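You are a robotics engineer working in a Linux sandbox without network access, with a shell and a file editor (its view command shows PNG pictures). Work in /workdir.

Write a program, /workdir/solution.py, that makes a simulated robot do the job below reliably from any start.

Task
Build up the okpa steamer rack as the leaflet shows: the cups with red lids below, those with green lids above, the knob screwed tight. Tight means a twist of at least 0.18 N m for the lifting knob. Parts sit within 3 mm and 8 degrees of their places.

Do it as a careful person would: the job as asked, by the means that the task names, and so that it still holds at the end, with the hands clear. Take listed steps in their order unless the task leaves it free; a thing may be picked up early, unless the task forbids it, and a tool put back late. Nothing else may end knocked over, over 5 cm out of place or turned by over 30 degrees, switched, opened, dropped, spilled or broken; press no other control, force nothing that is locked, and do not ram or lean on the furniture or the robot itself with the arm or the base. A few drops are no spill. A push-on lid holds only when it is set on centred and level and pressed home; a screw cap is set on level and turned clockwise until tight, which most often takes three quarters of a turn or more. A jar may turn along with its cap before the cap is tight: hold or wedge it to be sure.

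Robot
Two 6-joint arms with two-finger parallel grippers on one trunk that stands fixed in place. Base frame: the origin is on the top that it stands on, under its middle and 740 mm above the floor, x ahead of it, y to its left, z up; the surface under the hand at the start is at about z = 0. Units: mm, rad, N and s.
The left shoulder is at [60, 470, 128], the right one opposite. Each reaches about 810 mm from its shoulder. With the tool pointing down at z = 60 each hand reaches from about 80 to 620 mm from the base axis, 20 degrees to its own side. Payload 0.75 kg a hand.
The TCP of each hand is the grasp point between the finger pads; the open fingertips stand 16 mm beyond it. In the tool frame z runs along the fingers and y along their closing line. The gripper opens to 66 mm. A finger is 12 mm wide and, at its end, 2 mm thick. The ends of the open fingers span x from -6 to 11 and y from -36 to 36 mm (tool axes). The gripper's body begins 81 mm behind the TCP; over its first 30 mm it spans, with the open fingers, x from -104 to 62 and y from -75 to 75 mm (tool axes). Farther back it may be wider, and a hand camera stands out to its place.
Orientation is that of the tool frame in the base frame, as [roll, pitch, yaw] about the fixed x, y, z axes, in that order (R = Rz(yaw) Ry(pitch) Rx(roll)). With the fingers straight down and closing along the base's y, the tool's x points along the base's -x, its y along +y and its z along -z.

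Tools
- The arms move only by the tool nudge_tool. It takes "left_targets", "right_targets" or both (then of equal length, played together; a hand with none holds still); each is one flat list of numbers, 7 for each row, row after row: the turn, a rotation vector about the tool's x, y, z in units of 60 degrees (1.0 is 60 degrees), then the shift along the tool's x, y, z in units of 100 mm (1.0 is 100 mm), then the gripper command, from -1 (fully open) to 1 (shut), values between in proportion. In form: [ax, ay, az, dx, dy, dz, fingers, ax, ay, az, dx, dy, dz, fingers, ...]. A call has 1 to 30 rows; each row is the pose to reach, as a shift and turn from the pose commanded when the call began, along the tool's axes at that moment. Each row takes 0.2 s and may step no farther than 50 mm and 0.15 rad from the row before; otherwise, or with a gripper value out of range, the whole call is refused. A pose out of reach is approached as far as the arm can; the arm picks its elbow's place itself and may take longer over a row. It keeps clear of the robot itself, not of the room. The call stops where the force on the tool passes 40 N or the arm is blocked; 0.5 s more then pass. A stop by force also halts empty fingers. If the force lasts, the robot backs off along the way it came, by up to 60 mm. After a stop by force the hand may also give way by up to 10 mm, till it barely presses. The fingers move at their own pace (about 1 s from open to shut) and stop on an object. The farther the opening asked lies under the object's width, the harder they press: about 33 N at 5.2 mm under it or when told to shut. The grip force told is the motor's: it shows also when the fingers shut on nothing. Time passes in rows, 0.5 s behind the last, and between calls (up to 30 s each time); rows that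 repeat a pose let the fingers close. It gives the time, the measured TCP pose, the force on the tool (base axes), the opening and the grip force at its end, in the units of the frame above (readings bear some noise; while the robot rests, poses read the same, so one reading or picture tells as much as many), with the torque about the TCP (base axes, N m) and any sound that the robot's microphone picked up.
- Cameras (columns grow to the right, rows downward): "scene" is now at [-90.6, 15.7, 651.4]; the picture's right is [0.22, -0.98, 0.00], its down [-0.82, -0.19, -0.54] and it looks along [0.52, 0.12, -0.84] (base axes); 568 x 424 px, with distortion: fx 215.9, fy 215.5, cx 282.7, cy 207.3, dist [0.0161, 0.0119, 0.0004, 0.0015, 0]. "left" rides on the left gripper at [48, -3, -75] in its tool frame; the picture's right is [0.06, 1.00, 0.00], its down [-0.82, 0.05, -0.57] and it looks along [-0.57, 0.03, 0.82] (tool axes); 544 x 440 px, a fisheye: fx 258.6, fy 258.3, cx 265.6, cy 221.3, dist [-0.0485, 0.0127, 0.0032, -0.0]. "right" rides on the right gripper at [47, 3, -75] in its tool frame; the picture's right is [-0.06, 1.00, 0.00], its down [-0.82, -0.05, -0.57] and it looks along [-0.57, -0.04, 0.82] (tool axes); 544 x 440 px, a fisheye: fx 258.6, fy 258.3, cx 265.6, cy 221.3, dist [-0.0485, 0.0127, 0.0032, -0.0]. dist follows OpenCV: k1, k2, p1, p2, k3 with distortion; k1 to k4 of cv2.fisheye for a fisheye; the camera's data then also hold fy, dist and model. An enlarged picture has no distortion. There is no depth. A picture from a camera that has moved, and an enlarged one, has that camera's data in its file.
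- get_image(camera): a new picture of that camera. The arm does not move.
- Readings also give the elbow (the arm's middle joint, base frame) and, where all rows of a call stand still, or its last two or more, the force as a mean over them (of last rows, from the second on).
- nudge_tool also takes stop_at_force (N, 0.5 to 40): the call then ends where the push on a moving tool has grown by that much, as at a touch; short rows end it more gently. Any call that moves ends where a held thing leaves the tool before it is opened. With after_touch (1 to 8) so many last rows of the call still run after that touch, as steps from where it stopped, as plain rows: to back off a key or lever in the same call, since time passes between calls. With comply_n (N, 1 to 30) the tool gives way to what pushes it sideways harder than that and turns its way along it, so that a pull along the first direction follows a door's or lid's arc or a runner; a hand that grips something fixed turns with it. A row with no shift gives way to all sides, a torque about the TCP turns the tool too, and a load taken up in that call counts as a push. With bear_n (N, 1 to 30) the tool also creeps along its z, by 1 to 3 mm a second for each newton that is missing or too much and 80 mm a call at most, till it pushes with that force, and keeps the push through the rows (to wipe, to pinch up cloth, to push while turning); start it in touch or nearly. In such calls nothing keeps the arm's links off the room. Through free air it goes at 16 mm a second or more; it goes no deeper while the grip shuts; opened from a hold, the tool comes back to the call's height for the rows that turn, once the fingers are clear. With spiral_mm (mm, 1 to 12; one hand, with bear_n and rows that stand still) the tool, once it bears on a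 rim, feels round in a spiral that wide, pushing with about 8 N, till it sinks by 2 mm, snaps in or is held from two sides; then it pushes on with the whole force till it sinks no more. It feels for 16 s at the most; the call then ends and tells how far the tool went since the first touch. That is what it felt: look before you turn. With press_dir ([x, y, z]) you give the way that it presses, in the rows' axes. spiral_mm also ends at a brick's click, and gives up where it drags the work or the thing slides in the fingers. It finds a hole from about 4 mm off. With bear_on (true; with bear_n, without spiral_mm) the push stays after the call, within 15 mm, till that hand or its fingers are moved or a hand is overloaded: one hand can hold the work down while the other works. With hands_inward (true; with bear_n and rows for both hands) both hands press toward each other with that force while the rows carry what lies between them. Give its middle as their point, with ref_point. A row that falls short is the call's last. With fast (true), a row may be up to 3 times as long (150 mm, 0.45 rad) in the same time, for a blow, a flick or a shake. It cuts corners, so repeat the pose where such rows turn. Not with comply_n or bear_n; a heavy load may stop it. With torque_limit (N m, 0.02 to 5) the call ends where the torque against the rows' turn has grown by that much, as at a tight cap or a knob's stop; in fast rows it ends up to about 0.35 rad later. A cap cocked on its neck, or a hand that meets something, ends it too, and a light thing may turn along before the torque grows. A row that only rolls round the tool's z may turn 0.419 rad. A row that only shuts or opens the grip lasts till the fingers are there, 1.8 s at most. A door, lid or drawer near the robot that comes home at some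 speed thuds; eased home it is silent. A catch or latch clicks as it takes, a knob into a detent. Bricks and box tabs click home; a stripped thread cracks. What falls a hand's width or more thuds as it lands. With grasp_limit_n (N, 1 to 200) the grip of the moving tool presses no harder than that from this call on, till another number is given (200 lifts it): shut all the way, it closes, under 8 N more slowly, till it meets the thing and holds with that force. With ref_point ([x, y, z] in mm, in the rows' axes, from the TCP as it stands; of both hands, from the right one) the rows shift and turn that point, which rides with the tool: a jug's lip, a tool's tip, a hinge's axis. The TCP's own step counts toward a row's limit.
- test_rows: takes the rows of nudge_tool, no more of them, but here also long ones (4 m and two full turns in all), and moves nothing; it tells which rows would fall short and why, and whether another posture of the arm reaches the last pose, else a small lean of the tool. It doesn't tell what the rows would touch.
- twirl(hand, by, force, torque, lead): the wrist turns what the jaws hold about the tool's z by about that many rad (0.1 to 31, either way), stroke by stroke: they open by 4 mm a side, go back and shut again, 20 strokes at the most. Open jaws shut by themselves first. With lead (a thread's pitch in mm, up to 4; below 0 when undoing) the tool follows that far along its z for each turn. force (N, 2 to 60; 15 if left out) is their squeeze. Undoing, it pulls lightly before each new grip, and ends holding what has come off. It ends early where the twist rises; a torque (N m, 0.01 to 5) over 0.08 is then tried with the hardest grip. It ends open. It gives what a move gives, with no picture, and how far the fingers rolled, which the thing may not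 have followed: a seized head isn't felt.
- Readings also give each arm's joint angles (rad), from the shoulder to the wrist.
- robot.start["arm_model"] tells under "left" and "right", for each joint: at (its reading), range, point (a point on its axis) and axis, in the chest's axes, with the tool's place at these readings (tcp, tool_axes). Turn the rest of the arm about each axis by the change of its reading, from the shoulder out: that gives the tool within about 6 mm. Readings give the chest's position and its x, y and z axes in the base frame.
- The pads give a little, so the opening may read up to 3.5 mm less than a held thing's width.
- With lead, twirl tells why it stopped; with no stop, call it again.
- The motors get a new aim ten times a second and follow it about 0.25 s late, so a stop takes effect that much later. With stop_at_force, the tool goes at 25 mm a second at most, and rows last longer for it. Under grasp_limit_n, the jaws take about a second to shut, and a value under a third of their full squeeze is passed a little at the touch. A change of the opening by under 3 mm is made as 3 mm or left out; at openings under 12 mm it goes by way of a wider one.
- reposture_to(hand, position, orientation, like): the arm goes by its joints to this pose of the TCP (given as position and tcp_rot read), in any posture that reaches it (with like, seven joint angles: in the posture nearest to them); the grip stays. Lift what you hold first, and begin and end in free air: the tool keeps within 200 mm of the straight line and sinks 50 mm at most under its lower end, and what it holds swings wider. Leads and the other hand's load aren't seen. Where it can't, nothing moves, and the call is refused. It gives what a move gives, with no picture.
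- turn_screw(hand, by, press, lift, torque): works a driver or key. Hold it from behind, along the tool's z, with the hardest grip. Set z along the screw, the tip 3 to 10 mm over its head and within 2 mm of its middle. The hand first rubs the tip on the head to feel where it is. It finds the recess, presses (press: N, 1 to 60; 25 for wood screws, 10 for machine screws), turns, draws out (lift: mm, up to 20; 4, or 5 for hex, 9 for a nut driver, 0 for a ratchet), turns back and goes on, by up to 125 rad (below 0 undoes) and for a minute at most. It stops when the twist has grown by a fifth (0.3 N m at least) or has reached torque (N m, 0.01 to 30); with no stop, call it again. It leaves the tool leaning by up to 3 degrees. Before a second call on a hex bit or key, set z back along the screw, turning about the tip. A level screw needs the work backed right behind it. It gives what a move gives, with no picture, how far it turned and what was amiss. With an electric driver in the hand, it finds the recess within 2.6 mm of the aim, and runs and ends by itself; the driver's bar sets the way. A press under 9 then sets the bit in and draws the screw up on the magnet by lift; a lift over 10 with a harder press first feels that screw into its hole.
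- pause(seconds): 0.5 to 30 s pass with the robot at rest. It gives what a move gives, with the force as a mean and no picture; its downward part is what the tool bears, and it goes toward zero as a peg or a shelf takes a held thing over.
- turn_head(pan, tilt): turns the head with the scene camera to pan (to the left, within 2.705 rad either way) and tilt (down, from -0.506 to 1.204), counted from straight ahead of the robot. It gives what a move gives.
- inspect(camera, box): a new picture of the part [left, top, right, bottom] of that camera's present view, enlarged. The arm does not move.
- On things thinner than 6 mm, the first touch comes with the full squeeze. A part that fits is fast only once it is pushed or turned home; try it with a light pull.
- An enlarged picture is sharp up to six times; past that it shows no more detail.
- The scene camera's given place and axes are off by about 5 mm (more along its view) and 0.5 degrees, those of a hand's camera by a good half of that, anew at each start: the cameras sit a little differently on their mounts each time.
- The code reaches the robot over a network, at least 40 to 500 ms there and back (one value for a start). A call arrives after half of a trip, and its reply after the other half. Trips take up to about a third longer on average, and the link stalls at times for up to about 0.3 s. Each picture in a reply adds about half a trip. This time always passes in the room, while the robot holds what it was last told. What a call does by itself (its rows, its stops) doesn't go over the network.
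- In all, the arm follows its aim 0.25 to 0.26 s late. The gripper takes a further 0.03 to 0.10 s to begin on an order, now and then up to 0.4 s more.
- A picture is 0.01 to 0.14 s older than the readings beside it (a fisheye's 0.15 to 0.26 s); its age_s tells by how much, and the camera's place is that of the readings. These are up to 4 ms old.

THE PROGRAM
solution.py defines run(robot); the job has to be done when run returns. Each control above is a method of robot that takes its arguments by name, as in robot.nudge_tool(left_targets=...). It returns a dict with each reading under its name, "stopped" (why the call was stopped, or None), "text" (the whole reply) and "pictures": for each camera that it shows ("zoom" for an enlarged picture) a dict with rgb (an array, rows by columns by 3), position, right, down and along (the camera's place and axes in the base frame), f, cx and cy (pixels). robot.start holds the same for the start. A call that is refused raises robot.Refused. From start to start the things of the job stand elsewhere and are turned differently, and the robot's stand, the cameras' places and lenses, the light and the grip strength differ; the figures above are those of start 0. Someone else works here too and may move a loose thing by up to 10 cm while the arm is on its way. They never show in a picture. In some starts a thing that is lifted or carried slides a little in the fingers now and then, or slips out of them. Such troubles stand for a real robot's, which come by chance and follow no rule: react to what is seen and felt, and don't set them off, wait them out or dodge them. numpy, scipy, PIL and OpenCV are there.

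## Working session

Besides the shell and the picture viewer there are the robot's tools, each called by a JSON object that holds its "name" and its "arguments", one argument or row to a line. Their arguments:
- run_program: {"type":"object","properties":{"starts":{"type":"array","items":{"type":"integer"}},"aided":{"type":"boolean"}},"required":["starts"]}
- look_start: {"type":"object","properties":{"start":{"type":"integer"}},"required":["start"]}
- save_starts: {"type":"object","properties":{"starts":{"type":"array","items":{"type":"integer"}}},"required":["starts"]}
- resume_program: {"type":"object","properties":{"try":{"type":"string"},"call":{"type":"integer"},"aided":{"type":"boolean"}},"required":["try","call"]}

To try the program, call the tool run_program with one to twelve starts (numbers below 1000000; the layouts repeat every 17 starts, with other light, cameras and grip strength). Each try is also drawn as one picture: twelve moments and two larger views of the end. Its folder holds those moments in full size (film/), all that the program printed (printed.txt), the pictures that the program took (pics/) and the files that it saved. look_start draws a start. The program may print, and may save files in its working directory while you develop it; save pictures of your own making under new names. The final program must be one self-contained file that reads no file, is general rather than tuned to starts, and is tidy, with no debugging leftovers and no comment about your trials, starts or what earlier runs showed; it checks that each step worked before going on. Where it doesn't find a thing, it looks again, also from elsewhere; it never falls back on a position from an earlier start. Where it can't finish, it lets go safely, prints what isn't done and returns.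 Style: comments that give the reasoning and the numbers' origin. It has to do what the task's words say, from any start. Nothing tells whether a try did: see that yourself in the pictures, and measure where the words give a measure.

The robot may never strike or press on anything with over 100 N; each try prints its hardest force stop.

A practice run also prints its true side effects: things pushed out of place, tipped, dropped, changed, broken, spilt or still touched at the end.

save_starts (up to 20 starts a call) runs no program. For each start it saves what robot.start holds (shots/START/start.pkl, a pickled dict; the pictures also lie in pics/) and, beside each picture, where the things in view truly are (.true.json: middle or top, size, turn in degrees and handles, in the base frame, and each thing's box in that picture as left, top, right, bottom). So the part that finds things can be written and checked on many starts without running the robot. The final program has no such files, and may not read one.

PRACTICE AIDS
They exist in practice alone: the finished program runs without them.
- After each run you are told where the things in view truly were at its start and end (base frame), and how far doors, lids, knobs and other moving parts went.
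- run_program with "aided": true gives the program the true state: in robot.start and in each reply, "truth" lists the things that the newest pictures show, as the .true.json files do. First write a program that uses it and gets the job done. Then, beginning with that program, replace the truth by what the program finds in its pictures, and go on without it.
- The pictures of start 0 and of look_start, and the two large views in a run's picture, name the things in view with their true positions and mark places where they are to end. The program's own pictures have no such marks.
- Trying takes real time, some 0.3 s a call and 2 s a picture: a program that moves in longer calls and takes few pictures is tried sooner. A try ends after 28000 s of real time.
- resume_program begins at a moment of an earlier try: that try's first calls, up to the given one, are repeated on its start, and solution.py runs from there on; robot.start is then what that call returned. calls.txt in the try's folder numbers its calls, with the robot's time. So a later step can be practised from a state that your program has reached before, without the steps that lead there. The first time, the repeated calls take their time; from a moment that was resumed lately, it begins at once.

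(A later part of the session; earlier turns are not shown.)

{"name": "run_program", "arguments": {
  "starts": [110,111,112,113,114,115,116,117,118,119],
  "aided": false
}}

```text
start 110: the program ran to its end; ended at 1256 s after 836 calls; force stops 0; side effects: none; picture: runs/029_start110/film.png
truly, at the start (base frame, mm): steamer stand middle [333.0, 128.0, 80.0], turned 104.0 degrees; steamer tier middle [499.0, 429.0, 24.0], turned 7.0 degrees; red okpa cup middle [241.0, 535.0, 35.0], turned -50.0 degrees; red okpa cup middle [238.0, -215.0, 35.0], turned 130.0 degrees; red okpa cup middle [91.0, 258.0, 26.0], turned 162.0 degrees; red okpa cup middle [479.0, -117.0, 35.0], turned 55.0 degrees; steamer tier middle [412.0, -316.0, 24.0], turned -4.0 degrees; green okpa cup middle [238.0, -303.0, 35.0], turned 90.0 degrees; green okpa cup middle [225.0, 431.0, 35.0], turned 162.0 degrees; green okpa cup middle [163.0, -71.0, 25.0], turned 95.0 degrees; green okpa cup middle [495.0, 54.0, 26.0], turned -85.0 degrees; spacer sleeve middle [484.0, 188.0, 20.0], turned -42.0 degrees; lifting knob middle [477.0, -20.0, 14.0], turned 160.0 degrees; right cup board middle [360.0, -200.0, 5.0], turned -90.0 degrees; steamer leaflet middle [640.0, 100.0, 133.0], turned -90.0 degrees; left cup board middle [336.0, 405.0, 5.0], turned -91.0 degrees
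truly, at the end (base frame, mm): steamer stand middle [335.0, 131.0, 80.0], turned 104.0 degrees; steamer tier middle [335.0, 131.0, 60.0], turned -75.0 degrees; red okpa cup middle [364.0, 183.0, 44.0], turned -121.0 degrees; red okpa cup middle [386.0, 102.0, 44.0], turned 53.0 degrees; red okpa cup middle [282.0, 160.0, 44.0], turned 165.0 degrees; red okpa cup middle [306.0, 80.0, 44.0], turned 95.0 degrees; steamer tier middle [335.0, 131.0, 130.0], turned 104.0 degrees; green okpa cup middle [238.0, -303.0, 35.0], turned 90.0 degrees; green okpa cup middle [225.0, 431.0, 35.0], turned 162.0 degrees; green okpa cup middle [163.0, -71.0, 25.0], turned 95.0 degrees; green okpa cup middle [495.0, 54.0, 26.0], turned -85.0 degrees; lifting knob middle [477.0, -20.0, 14.0], turned 160.0 degrees; left cup board middle [336.0, 405.0, 5.0], turned -91.0 degrees; yellow t-shirt middle [300.0, 694.0, 35.0], its own corners (two of the hem, then the upper outer ends) [[295.0, 613.0, 2.0], [277.0, 689.0, 1.0], [398.0, 711.0, 1.0], [227.0, 633.0, 3.0]], the middle of its top edge [352.0, 786.0, 2.0], 17% lying open; right cup board middle [360.0, -200.0, 5.0], turned -90.0 degrees
Looking again: the left arm stopped short: stopped in row 6 (left hand): the held thing left the tool; the commanded pose is now the measured one.
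Looking again: the right arm stopped short: out of reach.
Looking again: the rack has been moved.
Looking again: the rack does not show as it was built.
Looking again: the rack has been moved.
Looking again: no tier is to be seen.
Looking again: no tier is to be seen.
Looking again: no tier is to be seen.
Looking again: no tier is to be seen.
Looking again: no tier is to be seen.
Not done: tier, green cup, green cup, green cup, green cup, knob, tightening the knob.

start 111: the program ran to its end; ended at 1107 s after 785 calls; force stops 0; side effects: none; picture: runs/029_start111/film.png
truly, at the start (base frame, mm): steamer stand middle [269.0, 69.0, 80.0], turned 27.0 degrees; steamer tier middle [504.0, 416.0, 24.0], turned 2.0 degrees; red okpa cup middle [273.0, 478.0, 35.0], turned 149.0 degrees; red okpa cup middle [231.0, -259.0, 35.0], turned 129.0 degrees; red okpa cup middle [170.0, 246.0, 26.0], turned 46.0 degrees; red okpa cup middle [348.0, -65.0, 25.0], turned 179.0 degrees; steamer tier middle [419.0, -391.0, 24.0], turned 95.0 degrees; green okpa cup middle [230.0, -347.0, 35.0], turned 89.0 degrees; green okpa cup middle [81.0, 299.0, 26.0], turned -96.0 degrees; green okpa cup middle [233.0, -135.0, 35.0], turned 164.0 degrees; green okpa cup middle [329.0, 248.0, 35.0], turned -149.0 degrees; spacer sleeve middle [466.0, -19.0, 20.0], turned 60.0 degrees; lifting knob middle [498.0, -116.0, 23.0], turned 149.0 degrees; right cup board middle [353.0, -245.0, 5.0], turned -91.0 degrees; steamer leaflet middle [641.0, 76.0, 133.0], turned -91.0 degrees; left cup board middle [363.0, 352.0, 5.0], turned -89.0 degrees
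truly, at the end (base frame, mm): steamer stand middle [267.0, 65.0, 80.0], turned 27.0 degrees; steamer tier middle [267.0, 65.0, 130.0], turned -64.0 degrees; red okpa cup middle [322.0, 47.0, 44.0], turned 100.0 degrees; red okpa cup middle [250.0, 9.0, 44.0], turned 171.0 degrees; red okpa cup middle [211.0, 84.0, 44.0], turned 134.0 degrees; steamer tier middle [267.0, 65.0, 60.0], turned -152.0 degrees; green okpa cup middle [323.0, 46.0, 114.0], turned 72.0 degrees; green okpa cup middle [213.0, 84.0, 114.0], turned -80.0 degrees; green okpa cup middle [247.0, 10.0, 114.0], turned 170.0 degrees; green okpa cup middle [286.0, 122.0, 114.0], turned -170.0 degrees; lifting knob middle [267.0, 65.0, 159.0], turned 168.0 degrees; left cup board middle [363.0, 352.0, 5.0], turned -89.0 degrees; yellow t-shirt middle [300.0, 644.0, 35.0], its own corners (two of the hem, then the upper outer ends) [[295.0, 563.0, 2.0], [277.0, 639.0, 1.0], [398.0, 661.0, 1.0], [227.0, 583.0, 3.0]], the middle of its top edge [352.0, 736.0, 2.0], 17% lying open; right cup board middle [353.0, -245.0, 5.0], turned -91.0 degrees
Looking again: the stand is not to be seen.
Looking again: the stand is not to be seen.
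Looking again: the stand is not to be seen.
Looking again: the sleeve does not sit in its place.
The rack is built and its knob is tight.

start 112: the program ran to its end; ended at 818 s after 656 calls; force stops 0; side effects: none; picture: runs/029_start112/film.png
truly, at the start (base frame, mm): steamer stand middle [274.0, -39.0, 80.0], turned 4.0 degrees; steamer tier middle [444.0, 298.0, 24.0], turned -180.0 degrees; red okpa cup middle [276.0, 244.0, 35.0], turned -113.0 degrees; red okpa cup middle [240.0, -367.0, 35.0], turned -142.0 degrees; red okpa cup middle [33.0, 331.0, 26.0], turned 79.0 degrees; red okpa cup middle [356.0, -228.0, 35.0], turned 2.0 degrees; steamer tier middle [445.0, -404.0, 24.0], turned -12.0 degrees; green okpa cup middle [252.0, -459.0, 35.0], turned -115.0 degrees; green okpa cup middle [75.0, 167.0, 26.0], turned 152.0 degrees; green okpa cup middle [211.0, -223.0, 35.0], turned -95.0 degrees; green okpa cup middle [365.0, 134.0, 35.0], turned -30.0 degrees; spacer sleeve middle [489.0, 77.0, 20.0], turned 175.0 degrees; lifting knob middle [489.0, 4.0, 14.0], turned -97.0 degrees; yellow t-shirt middle [300.0, 544.0, 35.0], its own corners (two of the hem, then the upper outer ends) [[295.0, 463.0, 2.0], [277.0, 539.0, 1.0], [398.0, 560.0, 1.0], [227.0, 483.0, 3.0]], the middle of its top edge [353.0, 636.0, 2.0], 17% lying open; right cup board middle [347.0, -340.0, 5.0], turned -90.0 degrees; left cup board middle [365.0, 256.0, 5.0], turned -89.0 degrees
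truly, at the end (base frame, mm): steamer stand middle [275.0, -39.0, 80.0], turned 3.0 degrees; steamer tier middle [275.0, -39.0, 60.0], turned 95.0 degrees; red okpa cup middle [230.0, 0.0, 44.0], turned -146.0 degrees; red okpa cup middle [319.0, -78.0, 44.0], turned -116.0 degrees; red okpa cup middle [236.0, -84.0, 44.0], turned 31.0 degrees; steamer tier middle [275.0, -39.0, 130.0], turned 94.0 degrees; green okpa cup middle [320.0, -78.0, 114.0], turned -12.0 degrees; green okpa cup middle [314.0, 6.0, 114.0], turned -134.0 degrees; green okpa cup middle [236.0, -84.0, 114.0], turned -84.0 degrees; green okpa cup middle [231.0, 0.0, 114.0], turned -47.0 degrees; lifting knob middle [275.0, -39.0, 159.0], turned -153.0 degrees; yellow t-shirt middle [300.0, 544.0, 35.0], its own corners (two of the hem, then the upper outer ends) [[295.0, 463.0, 2.0], [277.0, 539.0, 1.0], [398.0, 560.0, 1.0], [227.0, 483.0, 3.0]], the middle of its top edge [353.0, 636.0, 2.0], 17% lying open; right cup board middle [347.0, -340.0, 5.0], turned -90.0 degrees; left cup board middle [365.0, 256.0, 5.0], turned -89.0 degrees
Looking again: the red cup is no longer where it was.
The rack is built and its knob is tight.

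start 113: the program ran to its end; ended at 877 s after 585 calls; force stops 0; side effects: none; picture: runs/029_start113/film.png
truly, at the start (base frame, mm): steamer stand middle [290.0, 144.0, 80.0], turned -64.0 degrees; steamer tier middle [418.0, 490.0, 24.0], turned -90.0 degrees; red okpa cup middle [260.0, 553.0, 35.0], turned -15.0 degrees; red okpa cup middle [238.0, -165.0, 35.0], turned 130.0 degrees; red okpa cup middle [207.0, 445.0, 35.0], turned 96.0 degrees; red okpa cup middle [336.0, -55.0, 35.0], turned -119.0 degrees; steamer tier middle [425.0, -267.0, 24.0], turned 103.0 degrees; green okpa cup middle [107.0, -245.0, 26.0], turned 24.0 degrees; green okpa cup middle [135.0, 338.0, 26.0], turned 176.0 degrees; green okpa cup middle [112.0, -34.0, 26.0], turned -1.0 degrees; green okpa cup middle [412.0, 333.0, 35.0], turned 83.0 degrees; spacer sleeve middle [484.0, 73.0, 20.0], turned 156.0 degrees; lifting knob middle [506.0, -28.0, 23.0], turned -68.0 degrees; right cup board middle [360.0, -150.0, 5.0], turned -90.0 degrees; steamer leaflet middle [649.0, 124.0, 133.0], turned -90.0 degrees; left cup board middle [360.0, 450.0, 5.0], turned -90.0 degrees
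truly, at the end (base frame, mm): steamer stand middle [290.0, 144.0, 80.0], turned -64.0 degrees; steamer tier middle [291.0, 144.0, 60.0], turned -154.0 degrees; red okpa cup middle [234.0, 162.0, 44.0], turned -89.0 degrees; red okpa cup middle [346.0, 124.0, 44.0], turned 91.0 degrees; red okpa cup middle [271.0, 88.0, 44.0], turned -69.0 degrees; steamer tier middle [290.0, 144.0, 130.0], turned -154.0 degrees; green okpa cup middle [346.0, 125.0, 114.0], turned -44.0 degrees; green okpa cup middle [234.0, 164.0, 114.0], turned 169.0 degrees; green okpa cup middle [270.0, 88.0, 114.0], turned 25.0 degrees; green okpa cup middle [310.0, 200.0, 114.0], turned 65.0 degrees; lifting knob middle [290.0, 144.0, 159.0], turned -34.0 degrees; left cup board middle [360.0, 450.0, 5.0], turned -90.0 degrees; yellow t-shirt middle [300.0, 744.0, 35.0], its own corners (two of the hem, then the upper outer ends) [[295.0, 663.0, 2.0], [277.0, 739.0, 1.0], [398.0, 760.0, 1.0], [227.0, 683.0, 3.0]], the middle of its top edge [353.0, 836.0, 2.0], 17% lying open; right cup board middle [360.0, -150.0, 5.0], turned -90.0 degrees
The rack is built and its knob is tight.

start 114: the program ran to its end; ended at 928 s after 655 calls; force stops 0; side effects: none; picture: runs/029_start114/film.png
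truly, at the start (base frame, mm): steamer stand middle [271.0, 96.0, 80.0], turned 176.0 degrees; steamer tier middle [396.0, 396.0, 24.0], turned 93.0 degrees; red okpa cup middle [204.0, 465.0, 35.0], turned 103.0 degrees; red okpa cup middle [20.0, -296.0, 26.0], turned 34.0 degrees; red okpa cup middle [66.0, 237.0, 26.0], turned 124.0 degrees; red okpa cup middle [444.0, -90.0, 25.0], turned -176.0 degrees; steamer tier middle [485.0, -334.0, 24.0], turned 95.0 degrees; green okpa cup middle [261.0, -363.0, 35.0], turned 149.0 degrees; green okpa cup middle [238.0, 379.0, 35.0], turned 130.0 degrees; green okpa cup middle [258.0, -262.0, 35.0], turned -175.0 degrees; green okpa cup middle [482.0, -22.0, 26.0], turned -22.0 degrees; spacer sleeve middle [325.0, 266.0, 29.0], turned 6.0 degrees; lifting knob middle [499.0, 116.0, 14.0], turned 27.0 degrees; yellow t-shirt middle [300.0, 644.0, 35.0], its own corners (two of the hem, then the upper outer ends) [[295.0, 563.0, 2.0], [277.0, 639.0, 1.0], [398.0, 660.0, 1.0], [227.0, 583.0, 3.0]], the middle of its top edge [353.0, 736.0, 2.0], 17% lying open; right cup board middle [354.0, -281.0, 5.0], turned -91.0 degrees; left cup board middle [360.0, 365.0, 5.0], turned -90.0 degrees
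truly, at the end (base frame, mm): steamer stand middle [275.0, 94.0, 80.0], turned 176.0 degrees; steamer tier middle [275.0, 95.0, 60.0], turned 86.0 degrees; red okpa cup middle [313.0, 49.0, 44.0], turned -113.0 degrees; red okpa cup middle [229.0, 56.0, 44.0], turned 143.0 degrees; red okpa cup middle [235.0, 139.0, 44.0], turned 119.0 degrees; steamer tier middle [275.0, 94.0, 130.0], turned 177.0 degrees; green okpa cup middle [314.0, 50.0, 114.0], turned 132.0 degrees; green okpa cup middle [235.0, 139.0, 114.0], turned 92.0 degrees; green okpa cup middle [319.0, 135.0, 114.0], turned -119.0 degrees; green okpa cup middle [232.0, 53.0, 114.0], turned 2.0 degrees; lifting knob middle [275.0, 94.0, 159.0], turned -23.0 degrees; left cup board middle [360.0, 365.0, 5.0], turned -90.0 degrees; yellow t-shirt middle [300.0, 644.0, 35.0], its own corners (two of the hem, then the upper outer ends) [[295.0, 563.0, 2.0], [277.0, 639.0, 1.0], [398.0, 660.0, 1.0], [227.0, 583.0, 3.0]], the middle of its top edge [353.0, 736.0, 2.0], 17% lying open; right cup board middle [355.0, -281.0, 5.0], turned -91.0 degrees
Looking again: the tier is no longer where it was.
The rack is built and its knob is tight.

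start 115: the program ran to its end; ended at 386 s after 328 calls; force stops 0; side effects: none; picture: runs/029_start115/film.png
truly, at the start (base frame, mm): steamer stand middle [328.0, 171.0, 80.0], turned 166.0 degrees; steamer tier middle [418.0, 490.0, 24.0], turned -90.0 degrees; red okpa cup middle [152.0, 603.0, 25.0], turned 16.0 degrees; red okpa cup middle [238.0, -165.0, 35.0], turned 130.0 degrees; red okpa cup middle [275.0, 341.0, 35.0], turned -50.0 degrees; red okpa cup middle [334.0, 45.0, 25.0], turned -165.0 degrees; steamer tier middle [443.0, -248.0, 24.0], turned -59.0 degrees; green okpa cup middle [151.0, -266.0, 26.0], turned -146.0 degrees; green okpa cup middle [144.0, 312.0, 26.0], turned -174.0 degrees; green okpa cup middle [154.0, -16.0, 25.0], turned -117.0 degrees; green okpa cup middle [380.0, 328.0, 35.0], turned 93.0 degrees; spacer sleeve middle [490.0, 205.0, 20.0], turned -113.0 degrees; lifting knob middle [464.0, -53.0, 23.0], turned -39.0 degrees; right cup board middle [360.0, -150.0, 5.0], turned -90.0 degrees; steamer leaflet middle [640.0, 245.0, 133.0], turned -89.0 degrees; left cup board middle [360.0, 450.0, 5.0], turned -90.0 degrees
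truly, at the end (base frame, mm): steamer stand middle [331.0, 171.0, 80.0], turned 166.0 degrees; steamer tier middle [331.0, 170.0, 60.0], turned -104.0 degrees; red okpa cup middle [152.0, 603.0, 25.0], turned 16.0 degrees; red okpa cup middle [280.0, 139.0, 44.0], turned -148.0 degrees; red okpa cup middle [301.0, 221.0, 44.0], turned -65.0 degrees; red okpa cup middle [381.0, 200.0, 44.0], turned 28.0 degrees; steamer tier middle [443.0, -248.0, 24.0], turned -59.0 degrees; green okpa cup middle [151.0, -266.0, 26.0], turned -146.0 degrees; green okpa cup middle [144.0, 312.0, 26.0], turned -174.0 degrees; green okpa cup middle [154.0, -16.0, 25.0], turned -117.0 degrees; green okpa cup middle [380.0, 328.0, 35.0], turned 93.0 degrees; spacer sleeve middle [490.0, 205.0, 20.0], turned -113.0 degrees; lifting knob middle [464.0, -53.0, 23.0], turned -39.0 degrees; left cup board middle [360.0, 450.0, 5.0], turned -90.0 degrees; yellow t-shirt middle [300.0, 744.0, 35.0], its own corners (two of the hem, then the upper outer ends) [[295.0, 663.0, 2.0], [277.0, 739.0, 1.0], [398.0, 761.0, 1.0], [227.0, 683.0, 3.0]], the middle of its top edge [352.0, 836.0, 2.0], 17% lying open; right cup board middle [360.0, -150.0, 5.0], turned -90.0 degrees
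Looking again: no grip takes the red cup anywhere.
Looking again: no grip takes the red cup anywhere.
Looking again: no grip takes the red cup anywhere.
Looking again: no grip takes the red cup anywhere.
Looking again: no grip takes the red cup anywhere.
Looking again: no grip takes the red cup anywhere.
Looking again: no grip takes the red cup anywhere.
Looking again: no grip takes the red cup anywhere.
Looking again: no grip takes the red cup anywhere.
Not done: red cup, sleeve, tier, green cup, green cup, green cup, green cup, knob, tightening the knob.

start 116: the program ran to its end; ended at 949 s after 600 calls; force stops 0; side effects: none; picture: runs/029_start116/film.png
truly, at the start (base frame, mm): steamer stand middle [278.0, -51.0, 80.0], turned 86.0 degrees; steamer tier middle [479.0, 303.0, 24.0], turned -93.0 degrees; red okpa cup middle [51.0, 294.0, 26.0], turned -108.0 degrees; red okpa cup middle [273.0, -316.0, 35.0], turned -118.0 degrees; red okpa cup middle [130.0, 148.0, 26.0], turned 23.0 degrees; red okpa cup middle [469.0, -228.0, 35.0], turned -173.0 degrees; steamer tier middle [494.0, -395.0, 24.0], turned 88.0 degrees; green okpa cup middle [233.0, -442.0, 35.0], turned 88.0 degrees; green okpa cup middle [274.0, 382.0, 35.0], turned -11.0 degrees; green okpa cup middle [126.0, -212.0, 26.0], turned -110.0 degrees; green okpa cup middle [366.0, 112.0, 35.0], turned 40.0 degrees; spacer sleeve middle [460.0, 75.0, 13.0], turned -2.0 degrees; lifting knob middle [466.0, -56.0, 14.0], turned 9.0 degrees; yellow t-shirt middle [300.0, 544.0, 35.0], its own corners (two of the hem, then the upper outer ends) [[295.0, 463.0, 2.0], [277.0, 539.0, 1.0], [398.0, 561.0, 1.0], [227.0, 483.0, 3.0]], the middle of its top edge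 [352.0, 636.0, 2.0], 17% lying open; right cup board middle [358.0, -343.0, 5.0], turned -92.0 degrees; left cup board middle [360.0, 250.0, 5.0], turned -90.0 degrees
truly, at the end (base frame, mm): steamer stand middle [278.0, -53.0, 80.0], turned 86.0 degrees; steamer tier middle [277.0, -53.0, 60.0], turned 175.0 degrees; red okpa cup middle [323.0, -16.0, 44.0], turned 10.0 degrees; red okpa cup middle [232.0, -90.0, 44.0], turned -58.0 degrees; red okpa cup middle [240.0, -8.0, 44.0], turned 40.0 degrees; red okpa cup middle [316.0, -99.0, 44.0], turned -150.0 degrees; steamer tier middle [278.0, -53.0, 130.0], turned 175.0 degrees; green okpa cup middle [316.0, -97.0, 114.0], turned 138.0 degrees; green okpa cup middle [322.0, -14.0, 114.0], turned 18.0 degrees; green okpa cup middle [233.0, -90.0, 114.0], turned -111.0 degrees; green okpa cup middle [239.0, -8.0, 114.0], turned 28.0 degrees; lifting knob middle [278.0, -53.0, 159.0], turned -1.0 degrees; yellow t-shirt middle [300.0, 544.0, 35.0], its own corners (two of the hem, then the upper outer ends) [[295.0, 463.0, 2.0], [277.0, 539.0, 1.0], [398.0, 561.0, 1.0], [227.0, 483.0, 3.0]], the middle of its top edge [352.0, 636.0, 2.0], 17% lying open; right cup board middle [358.0, -343.0, 5.0], turned -92.0 degrees; left cup board middle [360.0, 250.0, 5.0], turned -90.0 degrees
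Looking again: the sleeve is no longer where it was.
The rack is built and its knob is tight.

start 117: the program ran to its end; ended at 769 s after 578 calls; force stops 0; side effects: none; picture: runs/029_start117/film.png
truly, at the start (base frame, mm): steamer stand middle [307.0, 41.0, 80.0], turned 86.0 degrees; steamer tier middle [448.0, 381.0, 24.0], turned 175.0 degrees; red okpa cup middle [101.0, 221.0, 26.0], turned 45.0 degrees; red okpa cup middle [239.0, -245.0, 35.0], turned 128.0 degrees; red okpa cup middle [268.0, 343.0, 35.0], turned -140.0 degrees; red okpa cup middle [475.0, 61.0, 26.0], turned -18.0 degrees; steamer tier middle [485.0, -301.0, 24.0], turned -65.0 degrees; green okpa cup middle [264.0, -350.0, 35.0], turned 124.0 degrees; green okpa cup middle [158.0, 351.0, 26.0], turned -103.0 degrees; green okpa cup middle [242.0, -157.0, 35.0], turned 168.0 degrees; green okpa cup middle [404.0, 163.0, 25.0], turned 180.0 degrees; spacer sleeve middle [472.0, 138.0, 20.0], turned 141.0 degrees; lifting knob middle [488.0, -38.0, 14.0], turned -126.0 degrees; right cup board middle [361.0, -234.0, 5.0], turned -92.0 degrees; steamer leaflet middle [640.0, 50.0, 133.0], turned -90.0 degrees; left cup board middle [360.0, 350.0, 5.0], turned -90.0 degrees
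truly, at the end (base frame, mm): steamer stand middle [307.0, 40.0, 80.0], turned 86.0 degrees; steamer tier middle [307.0, 40.0, 130.0], turned 86.0 degrees; red okpa cup middle [269.0, 86.0, 44.0], turned 65.0 degrees; red okpa cup middle [346.0, -4.0, 44.0], turned 98.0 degrees; red okpa cup middle [263.0, 3.0, 44.0], turned -165.0 degrees; steamer tier middle [307.0, 40.0, 60.0], turned -4.0 degrees; green okpa cup middle [345.0, -4.0, 114.0], turned 72.0 degrees; green okpa cup middle [270.0, 85.0, 114.0], turned -118.0 degrees; green okpa cup middle [262.0, 1.0, 114.0], turned 176.0 degrees; green okpa cup middle [352.0, 78.0, 114.0], turned -162.0 degrees; lifting knob middle [307.0, 40.0, 159.0], turned -124.0 degrees; left cup board middle [360.0, 350.0, 5.0], turned -90.0 degrees; yellow t-shirt middle [300.0, 644.0, 35.0], its own corners (two of the hem, then the upper outer ends) [[295.0, 563.0, 2.0], [277.0, 639.0, 1.0], [398.0, 661.0, 1.0], [227.0, 583.0, 3.0]], the middle of its top edge [352.0, 736.0, 2.0], 17% lying open; right cup board middle [361.0, -234.0, 5.0], turned -92.0 degrees
The rack is built and its knob is tight.

start 118: the program ran to its end; ended at 857 s after 665 calls; force stops 0; side effects: none; picture: runs/029_start118/film.png
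truly, at the start (base frame, mm): steamer stand middle [325.0, 7.0, 80.0], turned -91.0 degrees; steamer tier middle [424.0, 384.0, 24.0], turned -90.0 degrees; red okpa cup middle [53.0, 252.0, 26.0], turned -119.0 degrees; red okpa cup middle [241.0, -268.0, 35.0], turned 131.0 degrees; red okpa cup middle [139.0, 303.0, 26.0], turned -3.0 degrees; red okpa cup middle [478.0, 33.0, 26.0], turned 95.0 degrees; steamer tier middle [445.0, -346.0, 24.0], turned 161.0 degrees; green okpa cup middle [206.0, -361.0, 35.0], turned -124.0 degrees; green okpa cup middle [236.0, 213.0, 35.0], turned 153.0 degrees; green okpa cup middle [114.0, -113.0, 26.0], turned -82.0 degrees; green okpa cup middle [398.0, 183.0, 30.0], turned -105.0 degrees; spacer sleeve middle [370.0, 258.0, 29.0], turned 133.0 degrees; lifting knob middle [494.0, -44.0, 14.0], turned -124.0 degrees; right cup board middle [362.0, -251.0, 5.0], turned -89.0 degrees; steamer leaflet middle [640.0, 50.0, 133.0], turned -90.0 degrees; left cup board middle [366.0, 344.0, 5.0], turned -90.0 degrees
truly, at the end (base frame, mm): steamer stand middle [326.0, 6.0, 80.0], turned -92.0 degrees; steamer tier middle [326.0, 6.0, 130.0], turned -91.0 degrees; red okpa cup middle [284.0, 48.0, 44.0], turned -121.0 degrees; red okpa cup middle [285.0, -36.0, 44.0], turned -177.0 degrees; red okpa cup middle [366.0, -36.0, 44.0], turned -51.0 degrees; steamer tier middle [326.0, 5.0, 60.0], turned 179.0 degrees; green okpa cup middle [367.0, -37.0, 114.0], turned -162.0 degrees; green okpa cup middle [285.0, 47.0, 114.0], turned 144.0 degrees; green okpa cup middle [282.0, -35.0, 114.0], turned -103.0 degrees; green okpa cup middle [367.0, 46.0, 114.0], turned -104.0 degrees; lifting knob middle [326.0, 6.0, 159.0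], turned -36.0 degrees; yellow t-shirt middle [300.0, 644.0, 35.0], its own corners (two of the hem, then the upper outer ends) [[295.0, 563.0, 2.0], [277.0, 639.0, 1.0], [398.0, 660.0, 1.0], [227.0, 583.0, 3.0]], the middle of its top edge [353.0, 736.0, 2.0], 17% lying open; left cup board middle [366.0, 344.0, 5.0], turned -90.0 degrees; right cup board middle [362.0, -251.0, 5.0], turned -89.0 degrees
Looking again: the tier is no longer where it was.
The rack is built and its knob is tight.

start 119: the program ran to its end; ended at 878 s after 614 calls; force stops 0; side effects: none; picture: runs/029_start119/film.png
truly, at the start (base frame, mm): steamer stand middle [339.0, 150.0, 80.0], turned 90.0 degrees; steamer tier middle [407.0, 474.0, 24.0], turned 85.0 degrees; red okpa cup middle [113.0, 291.0, 26.0], turned -158.0 degrees; red okpa cup middle [261.0, -224.0, 35.0], turned 100.0 degrees; red okpa cup middle [233.0, 519.0, 35.0], turned -72.0 degrees; red okpa cup middle [328.0, -68.0, 35.0], turned 79.0 degrees; steamer tier middle [425.0, -278.0, 24.0], turned -102.0 degrees; green okpa cup middle [238.0, -303.0, 35.0], turned 90.0 degrees; green okpa cup middle [204.0, 430.0, 35.0], turned 5.0 degrees; green okpa cup middle [111.0, -67.0, 26.0], turned 134.0 degrees; green okpa cup middle [472.0, 312.0, 35.0], turned 75.0 degrees; spacer sleeve middle [473.0, 154.0, 20.0], turned 31.0 degrees; lifting knob middle [484.0, 75.0, 14.0], turned 10.0 degrees; right cup board middle [360.0, -200.0, 5.0], turned -90.0 degrees; steamer leaflet middle [640.0, 100.0, 133.0], turned -90.0 degrees; left cup board middle [360.0, 400.0, 5.0], turned -90.0 degrees
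truly, at the end (base frame, mm): steamer stand middle [343.0, 153.0, 80.0], turned 90.0 degrees; steamer tier middle [343.0, 153.0, 60.0], turned 1.0 degrees; red okpa cup middle [386.0, 113.0, 44.0], turned 18.0 degrees; red okpa cup middle [300.0, 195.0, 44.0], turned 158.0 degrees; red okpa cup middle [301.0, 111.0, 44.0], turned 130.0 degrees; steamer tier middle [343.0, 153.0, 130.0], turned 1.0 degrees; green okpa cup middle [385.0, 113.0, 114.0], turned 64.0 degrees; green okpa cup middle [300.0, 195.0, 114.0], turned -32.0 degrees; green okpa cup middle [301.0, 112.0, 114.0], turned 156.0 degrees; green okpa cup middle [382.0, 196.0, 114.0], turned 52.0 degrees; lifting knob middle [343.0, 153.0, 159.0], turned -59.0 degrees; left cup board middle [360.0, 400.0, 5.0], turned -90.0 degrees; yellow t-shirt middle [300.0, 694.0, 35.0], its own corners (two of the hem, then the upper outer ends) [[295.0, 613.0, 2.0], [277.0, 689.0, 1.0], [398.0, 710.0, 1.0], [227.0, 633.0, 3.0]], the middle of its top edge [353.0, 786.0, 2.0], 17% lying open; right cup board middle [360.0, -200.0, 5.0], turned -90.0 degrees
The rack is built and its knob is tight.
```

View /workdir/runs/029_start110/film.png

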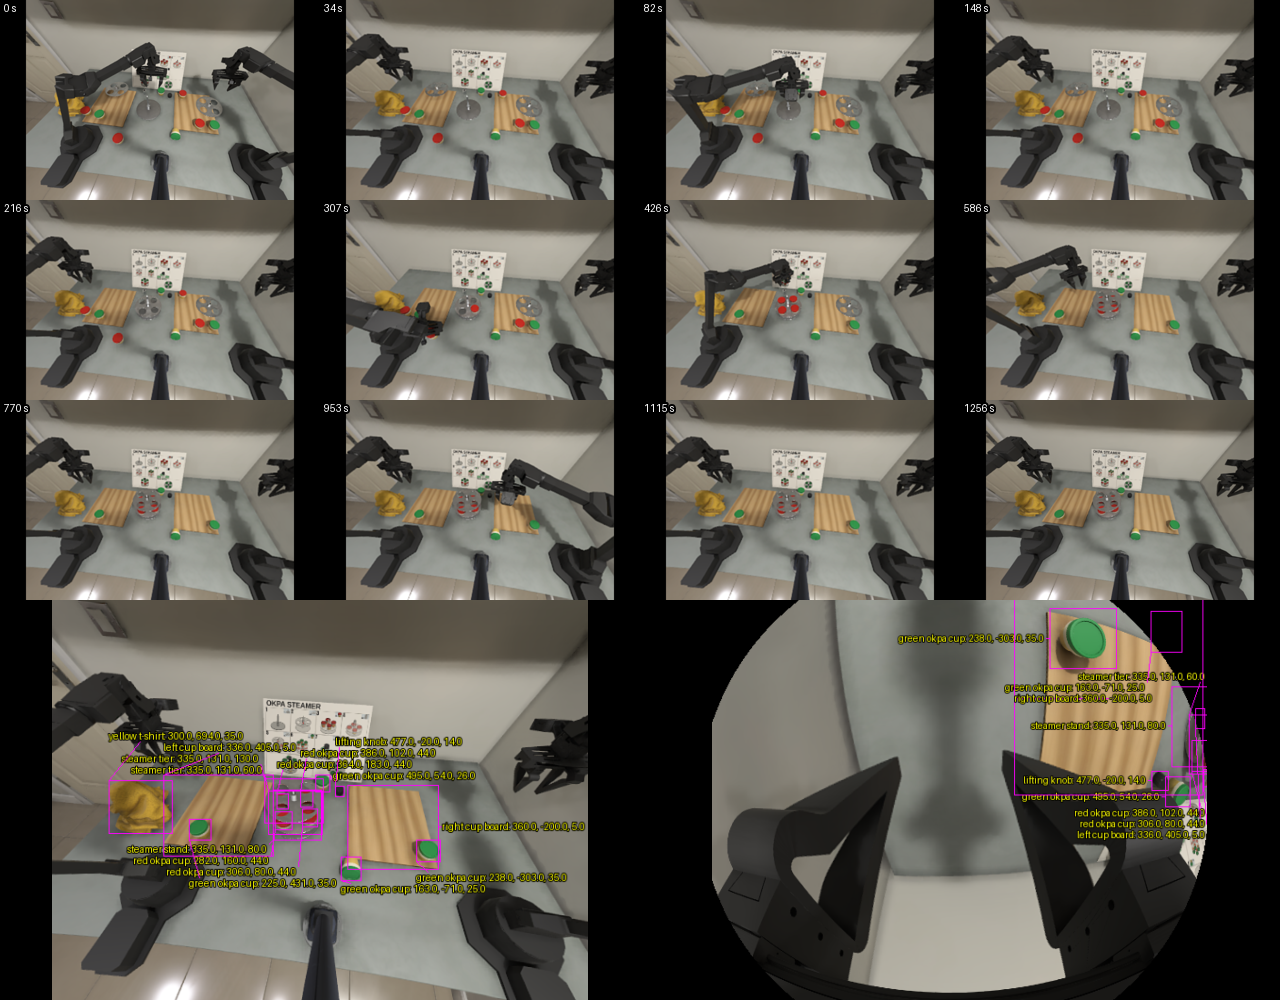

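View /workdir/runs/029_start115/film.png

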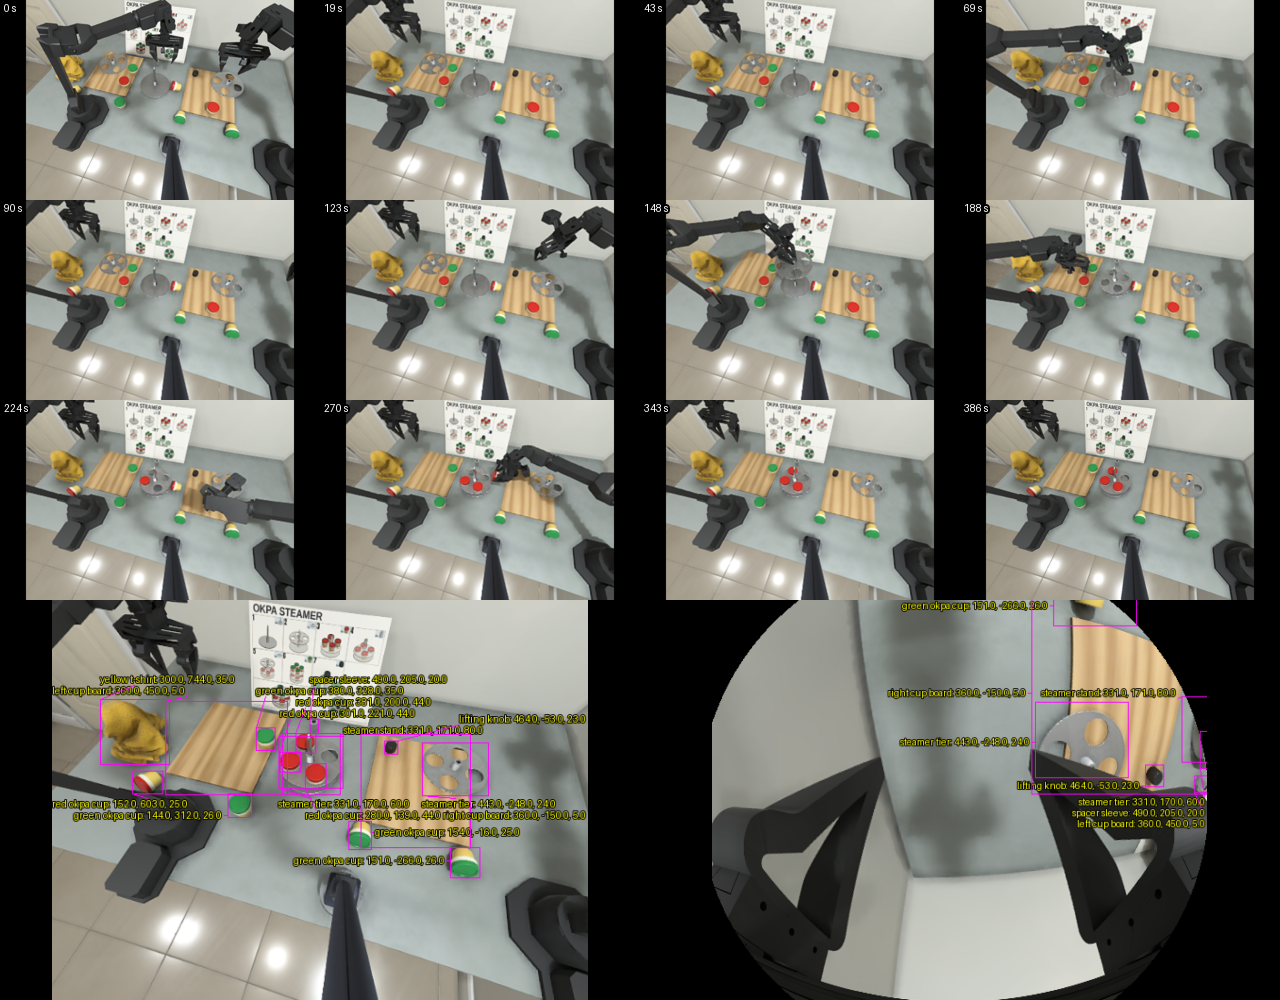

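```bash
cd /workdir && md5sum solution.py && ls runs/029_start110 runs/029_start110/pics | head -30; ls runs/029_start110/pics | wc -l; cat src/e_room.py
```

```text
6a82bd5f0caf616c082558a6f82470da  solution.py
runs/029_start110:
calls.txt
film
film.png
pics
printed.txt
solution.py

runs/029_start110/pics:
000_left.json
000_left.png
000_right.json
000_right.png
000_scene.json
000_scene.png
009_zoom.json
009_zoom.png
010_zoom.json
010_zoom.png
011_zoom.json
011_zoom.png
012_zoom.json
012_zoom.png
013_zoom.json
013_zoom.png
014_zoom.json
014_zoom.png
015_zoom.json
015_zoom.png
016_zoom.json
1082
# -------------------------------------------------------------------- room

PARTS = {'tier': 2, 'stand': 1, 'red cup': 4, 'green cup': 4, 'knob': 1, 'sleeve': 1}      # the easiest to find first
ORDER = ['tier'] + ['red cup'] * 4 + ['sleeve', 'tier'] + ['green cup'] * 4 + ['knob']      # as on the leaflet
FOUND = .85     # the support that a new find needs: other edges in the room reach 0.8 by chance


def wide(things):
    """The parts whose size in a picture tells how far off they are: all but the knob and the sleeve."""
    return [thing for thing in things if thing.shape.radius > 20]


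def loose(thing, spread, rise=None):
    """The freedom of a part that lies about, in mm and degrees. The knob's ribbed outline doesn't tell its lean."""
    return alone(thing, spread, (.5 if thing.kind == 'knob' else spread) * DEG, rise, spread * DEG)


def distant(thing):
    """The freedom of a part that is seen from afar: a small one keeps its height."""
    return loose(thing, 4, None if wide([thing]) else .7)


def gripped(thing, tool, spread):
    """The freedom of a part in the fingers: it slides along the pads and swings between them."""
    swing, tight = .5 if thing.kind == 'knob' else 1.5 * spread, min(spread, 1)
    return Freedom([thing], tool, [spread, tight, spread, tight * DEG, swing * DEG, tight * DEG])


class Room:
    """Where the parts are, by the cameras. rack lists the stand and what is built on it so far."""

    def __init__(self, robot):
        self.robot = robot
        self.arms = [Arm(robot, name) for name in ('left', 'right')]
        self.scene = robot.start['pictures']['scene']
        self.level = np.eye(4)      # from the scene camera's reported frame to the world
        self.things, self.rack = [], []
        self.doubtful = []          # finds that fit too poorly to be counted
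        self.gone = []              # places where a hand did not find its part
        self.plan = None            # the latest plan view
        self.setbacks = 0           # since the rack last grew

    def enough(self):
        """The support that shows a part to be where it is expected; one that has gone leaves under 0.5.

        Shade or glare may keep it low however often it is measured, so less is asked after each setback.
        """
        return max(.7 - .04 * self.setbacks, .54)

    def missing(self):
        return [kind for kind, count in PARTS.items() if sum(t.kind == kind for t in self.things) < count]

    def next_kind(self):
        return (ORDER + [None])[len(self.rack) - 1]

    def loose_parts(self, kind=None):
        held = [arm.load for arm in self.arms]
        return [thing for thing in self.things if thing not in self.rack + held and kind in (None, thing.kind)]

    def top_plate(self):
        return [thing for thing in self.rack if thing.kind in ('stand', 'tier')][-1]

    def carrier(self):
        """What will hold the next part."""
        return self.top_plate() if 'cup' in self.next_kind() else self.rack[0]

    def places(self):
        """The free places in the rack for the next part."""
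        if self.next_kind() == 'knob':
            return [self.rack[0].pose @ pose(THREAD_TOP * Z)]
        if self.next_kind() in ('tier', 'sleeve'):
            height = COLLAR + sum(thing.shape.height for thing in self.rack if thing.kind in ('tier', 'sleeve'))
            return [self.rack[0].pose @ pose(height * Z)]
        holes = [self.top_plate().pose @ pose((x, y, PLATE - CUP_SHOULDER)) for x, y, _ in HOLES]
        return [hole for hole in holes if all(norm((thing.pose - hole)[:3, 3]) > 20 for thing in self.rack)]

    def accept(self, thing):
        """Counts a part to the rack if it was seen in one of the free places. Tells whether it was."""
        for goal in self.places() if thing.kind == self.next_kind() else ():
            off = inv(goal) @ thing.pose
            # A part that isn't home rests at least 5 mm higher, or leans.
            if thing.support > self.enough() and norm(off[:2, 3]) < 4 and abs(off[2, 3]) < 3 and tilt(off) < 6 * DEG:
                thing.pose = goal @ about(Z, heading(off))      # the parts fit closer than the cameras measure
                thing.carrier = self.carrier()
                thing.seat = inv(thing.carrier.pose) @ thing.pose
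                self.rack.append(thing)
                self.setbacks, self.doubtful = 0, []
                return True
        return False

    def free_spots(self):
        """Places on the bare table, the roomiest first. The boards' wood is told from its grey by red minus blue."""
        r, g, b = np.moveaxis(cv2.blur(self.plan.rgb, (5, 5)), -1, 0)
        rows, columns = np.mgrid[:r.shape[0], :r.shape[1]]
        ground = np.dstack([TABLE[1, 0] - GRAIN * rows, TABLE[1, 1] - GRAIN * columns, 0 * rows + 20])
        bare = (r - b < .1 * (r + g + b)) & (ground[..., 0] > 30) & (abs(ground[..., 1]) < 400)
        for fixture in FIXTURES:
            bare &= fixture.distance(ground) > 0
        for thing in self.things:
            footprint = norm((thing.skin - thing.middle)[:, :2], axis=1).max()
            bare &= norm((ground - thing.middle)[..., :2], axis=-1) > footprint
        for arm in self.arms:       # the hand needs more room by an arm's foot than a part does
            bare &= norm((ground - arm.foot[:3, 3])[..., :2], axis=-1) > 150
        return peaks(self.plan, depth_in(bare), 45, 50)

    def zoom(self, points):
        """An enlarged view of these points from the scene camera; 96 pixels give its sharpest enlargement."""
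        uv = View(self.scene, self.level @ camera_pose(self.scene)).pixels(points)
        whole = np.array(self.scene['rgb'].shape[1::-1])
        size = np.clip(np.ptp(uv, axis=0) + 12, (96, 72), whole)
        corner = np.clip((uv.min(0) + uv.max(0) - size) / 2, 0, whole - size)
        box = np.r_[corner, corner + size].astype(int).tolist()
        picture = self.robot.inspect(camera='scene', box=box)['pictures']['zoom']
        blockers = [piece for arm in self.arms for piece in arm.blockers()]
        return View(picture, self.level @ camera_pose(picture), blockers)

    def hand_view(self, arm):
        picture = self.robot.get_image(camera=arm.name)['pictures'][arm.name]
        return View(picture, arm.eye(arm.q), arm.blockers())

    def together(self, *added):
        """The rack's freedoms: it slides on the table, its top plate turns, its cups have some play, its knob sinks.

        First it is set level and true again, so that the errors of many fits don't add up.
        """
        stand, top = self.rack[0].pose, self.top_plate()
        flat = pose((*stand[:2, 3], 0), heading(stand) * Z)
        for thing in (*self.rack, *added):
            thing.pose = flat @ inv(stand) @ thing.pose
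        for thing in self.rack[1:]:
            if thing is top:
                thing.seat = pose(thing.seat[:3, 3], heading(inv(flat) @ thing.pose) * Z)
            thing.pose = thing.carrier.pose @ thing.seat
        return [Freedom([*self.rack, *added], flat, [4, 4, .7, .15 * DEG, .15 * DEG, .4 * DEG]),
                Freedom([*self.rack[self.rack.index(top):], *added], flat, [0, 0, 0, 0, 0, 3 * DEG]),
                *(loose(thing, .5) for thing in self.rack if 'cup' in thing.kind),
                *(alone(thing, .5, .2 * DEG, rise=2) for thing in self.rack if thing.kind == 'knob')]

    def vacant(self, thing):
        """Whether a find lies where a part could, clear of the fixtures and of the parts already known."""
        return all(other.distance(thing.middle)[0] > .3 * thing.shape.radius for other in self.things) \
            and all(fixture.distance(thing.middle)[0] > -15 for fixture in FIXTURES)

    def search(self, plan, views=(), floor=BOARD / 2):
        """Adds the missing parts that show in a plan view. Each find must hold up in a closer picture, or in views."""
        def best(kind, spots, others=None):
            found = sorted((guess(plan, kind, floor, *spot, others) for spot in spots), key=lambda pair: -pair[0])
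            return [thing for score, thing in found if score > .3 and self.vacant(thing)]

        for kind in self.missing():
            rough = best(kind, spots_for(plan, kind, floor))[:PARTS[kind] + 4]
            for thing in best(kind, [(thing.middle, 15, ways_to_lie(kind)) for thing in rough], self.things):
                self.confirm(thing, views)

    def confirm(self, thing, views=()):
        if thing.kind in self.missing() and self.vacant(thing):
            views = [*views, self.zoom(thing.skin)]
            for span in (12, 4):
                fit(views, [thing], [distant(thing)], self.things, span)
            if thing.kind == 'stand':
                self.turn_to_fit([thing], views, np.pi / 2)
                fit(views, [thing], [distant(thing)], self.things, 3)
            turn_over(views, thing, self.things)
            if thing.support > FOUND and thing.shown > .4:
                self.things.append(thing)
                self.rack += [thing] * (thing.kind == 'stand')
            elif thing.support > self.enough() - .1 and thing.shown > .3:
                self.doubtful.append(thing)

    def settle_for(self, kind):
        """For want of a clear find, counts the best doubtful one; the hand will look at it closely before it grips."""
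        def promise(thing):
            return thing.support - sum(norm(thing.middle - at) < 20 for at in self.gone) / 10

        finds = [thing for thing in self.doubtful if thing.kind == kind and self.vacant(thing)]
        if not finds:
            raise Trouble(f'no {kind} is to be seen')
        self.things.append(max(finds, key=promise))

    def turn_to_fit(self, group, views, period):
        """Turns a group about the axis of its first member to where it fits best."""
        starts = [thing.pose for thing in group]

        def turned(angle):
            for thing, start in zip(group, starts):
                thing.pose = starts[0] @ about(Z, angle) @ inv(starts[0]) @ start
            return sum(view.match(group, {*self.things, *group}) for view in views)

        turned(max(np.arange(0, period, 4 * DEG), key=turned))

    def rack_shows(self):
        """Whether the last fit saw the rack where it is thought to be."""
        shown = sum(thing.shown for thing in self.rack)
        return shown > .15 and sum(thing.support * thing.shown for thing in self.rack) > self.enough() * shown

    def check_rack(self):
        """A glance at the rack before an arm sets out: its rod is the one thing that stands high."""
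        fit([self.zoom(np.vstack([thing.skin for thing in self.rack]))], self.rack, self.together(), self.things, 5)
        if sum(thing.shown for thing in self.rack) > .5 and not self.rack_shows():
            raise Trouble('the rack has been moved')

    def follow_rack(self, plan):
        """Measures the rack. If it was moved, its top plate tells where to, and the rest how it is turned."""
        for moved_away in (False, True):
            if moved_away:
                top = self.top_plate()
                probe = Thing(top.shape, top.pose)
                for span in (130, 15):
                    align(plan, probe, span)
                shift = probe.pose @ inv(top.pose)
                for thing in self.rack:
                    thing.pose = shift @ thing.pose
            views = [self.zoom(np.vstack([thing.skin for thing in self.rack]))]
            fit(views, self.rack, self.together(), self.things, 12)
            if moved_away or len(self.rack) == 1:
                self.turn_to_fit(self.rack, views, 2 * np.pi)
            fit(views, self.rack, self.together(), self.things, 5)
            if self.rack_shows():
                return
        raise Trouble('the rack does not show as it was built')

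    def survey(self):
        """With the arms parked: checks the known parts and seeks the missing ones."""
        xs, ys = np.linspace(*TABLE[:, 0], 3), np.linspace(*TABLE[:, 1], 5)
        tiles = [self.zoom(np.array(list(itertools.product(xs[i:i + 2], ys[j:j + 2], [0]))))
                 for i in range(2) for j in range(4)]
        self.plan = plan_view(tiles)
        if self.rack:
            self.follow_rack(self.plan)
        for thing in self.loose_parts():
            fit(tiles, [thing], [distant(thing)], self.things)
            if thing.support < self.enough() and thing.shown > .3:
                self.things.remove(thing)
        self.search(self.plan)
        if len(self.rack) > 1 and self.next_kind() in self.missing():       # it may have fallen into or onto the rack
            for goal in self.places():
                self.confirm(Thing(SHAPES[self.next_kind()], goal, self.next_kind()))
            self.search(self.plan, floor=self.top_plate().pose[2, 3] + PLATE)

    def set_level(self):
        """Levels the world by the parts that stand flat, each on the table or on a board."""
        self.things = wide(self.things)     # the small ones are found anew, at their true height
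        flat = [thing for thing in self.things if tilt(thing.pose) < 3 * DEG]
        foot = self.rack[0].pose[:3, 3]

        def change(x):
            return pose((*foot[:2], x[0]), (x[1], x[2], 0)) @ pose(-foot)

        def misfit(x):
            poses = change(x) @ np.array([thing.pose for thing in flat])
            leans = poses[:, :2, 2] * [[thing.shape.radius] for thing in flat] * 3     # wide parts tell it best
            return np.r_[x[0], wrap(poses[:, 2, 3], BOARD), leans.ravel()]

        self.level = change(least_squares(misfit, np.zeros(3), loss='soft_l1', x_scale=(1, .003, .003)).x)
        for thing in self.things:
            thing.pose = self.level @ thing.pose
        self.survey()

    def look(self, arm, part=None, doubt=.5, rack=False):
        """Measures a part, the rack or both, in a picture each of the arm's own camera and the scene's.

        The part is expected within doubt (mm and degrees) of where it was.
        Returns the change that takes a pose in the world to the arm's own reckoning of it.
        """
        hand, tool = self.hand_view(arm), arm.tool()
        parts = [part] if part else []
        held = [thing for thing in parts if thing is arm.load]
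        things = self.rack * rack + parts
        views = [hand, self.zoom(np.vstack([thing.skin for thing in things]))]
        freedoms = [Freedom([hand, *held], pose(tool[:3, 3]), [2] * 3 + [.4 * DEG] * 3)]
        freedoms += self.together(*[thing for thing in parts if thing not in held]) if rack else []

        def own(spread):
            return [gripped(thing, tool, spread) if held else loose(thing, spread) for thing in parts]

        fit(views, things, freedoms + own(doubt), self.things, 16)
        guesses = [] if held or rack else [on_floor(hand, part, floor, self.things) for floor in (0, BOARD)]
        if part and refit(views, part, own, self.things, guesses):
            fit(views, things, freedoms + own(1), self.things, 5)
        upturned = part and turn_over(views, part, self.things)
        if held:
            arm.grip = inv(part.pose) @ tool
        if upturned:
            raise Trouble('the knob is the other way up')
        return arm.eye(arm.q) @ inv(hand.pose)
```

```bash
cd /workdir && grep -n -i "stopped\|reach" runs/029_start110/calls.txt | head -20; head -3 runs/029_start110/calls.txt | cut -c1-300; cat runs/029_start110/printed.txt; awk '{print $1,$2,$3,$4,$5,$6}' runs/029_start110/calls.txt | sed -n 330,520p | cut -c1-70 | paste - - - | column -t | cut -c1-220
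```

```text
1 1.6 s pause
2 2.6 s reposture_to
3 6.3 s nudge_tool
Looking again: the left arm stopped short: stopped in row 6 (left hand): the held thing left the tool; the commanded pose is now the measured one.
Looking again: the right arm stopped short: out of reach.
Looking again: the rack has been moved.
Looking again: the rack does not show as it was built.
Looking again: the rack has been moved.
Looking again: no tier is to be seen.
Looking again: no tier is to be seen.
Looking again: no tier is to be seen.
Looking again: no tier is to be seen.
Looking again: no tier is to be seen.
Not done: tier, green cup, green cup, green cup, green cup, knob, tightening the knob.bash: column: command not found
```

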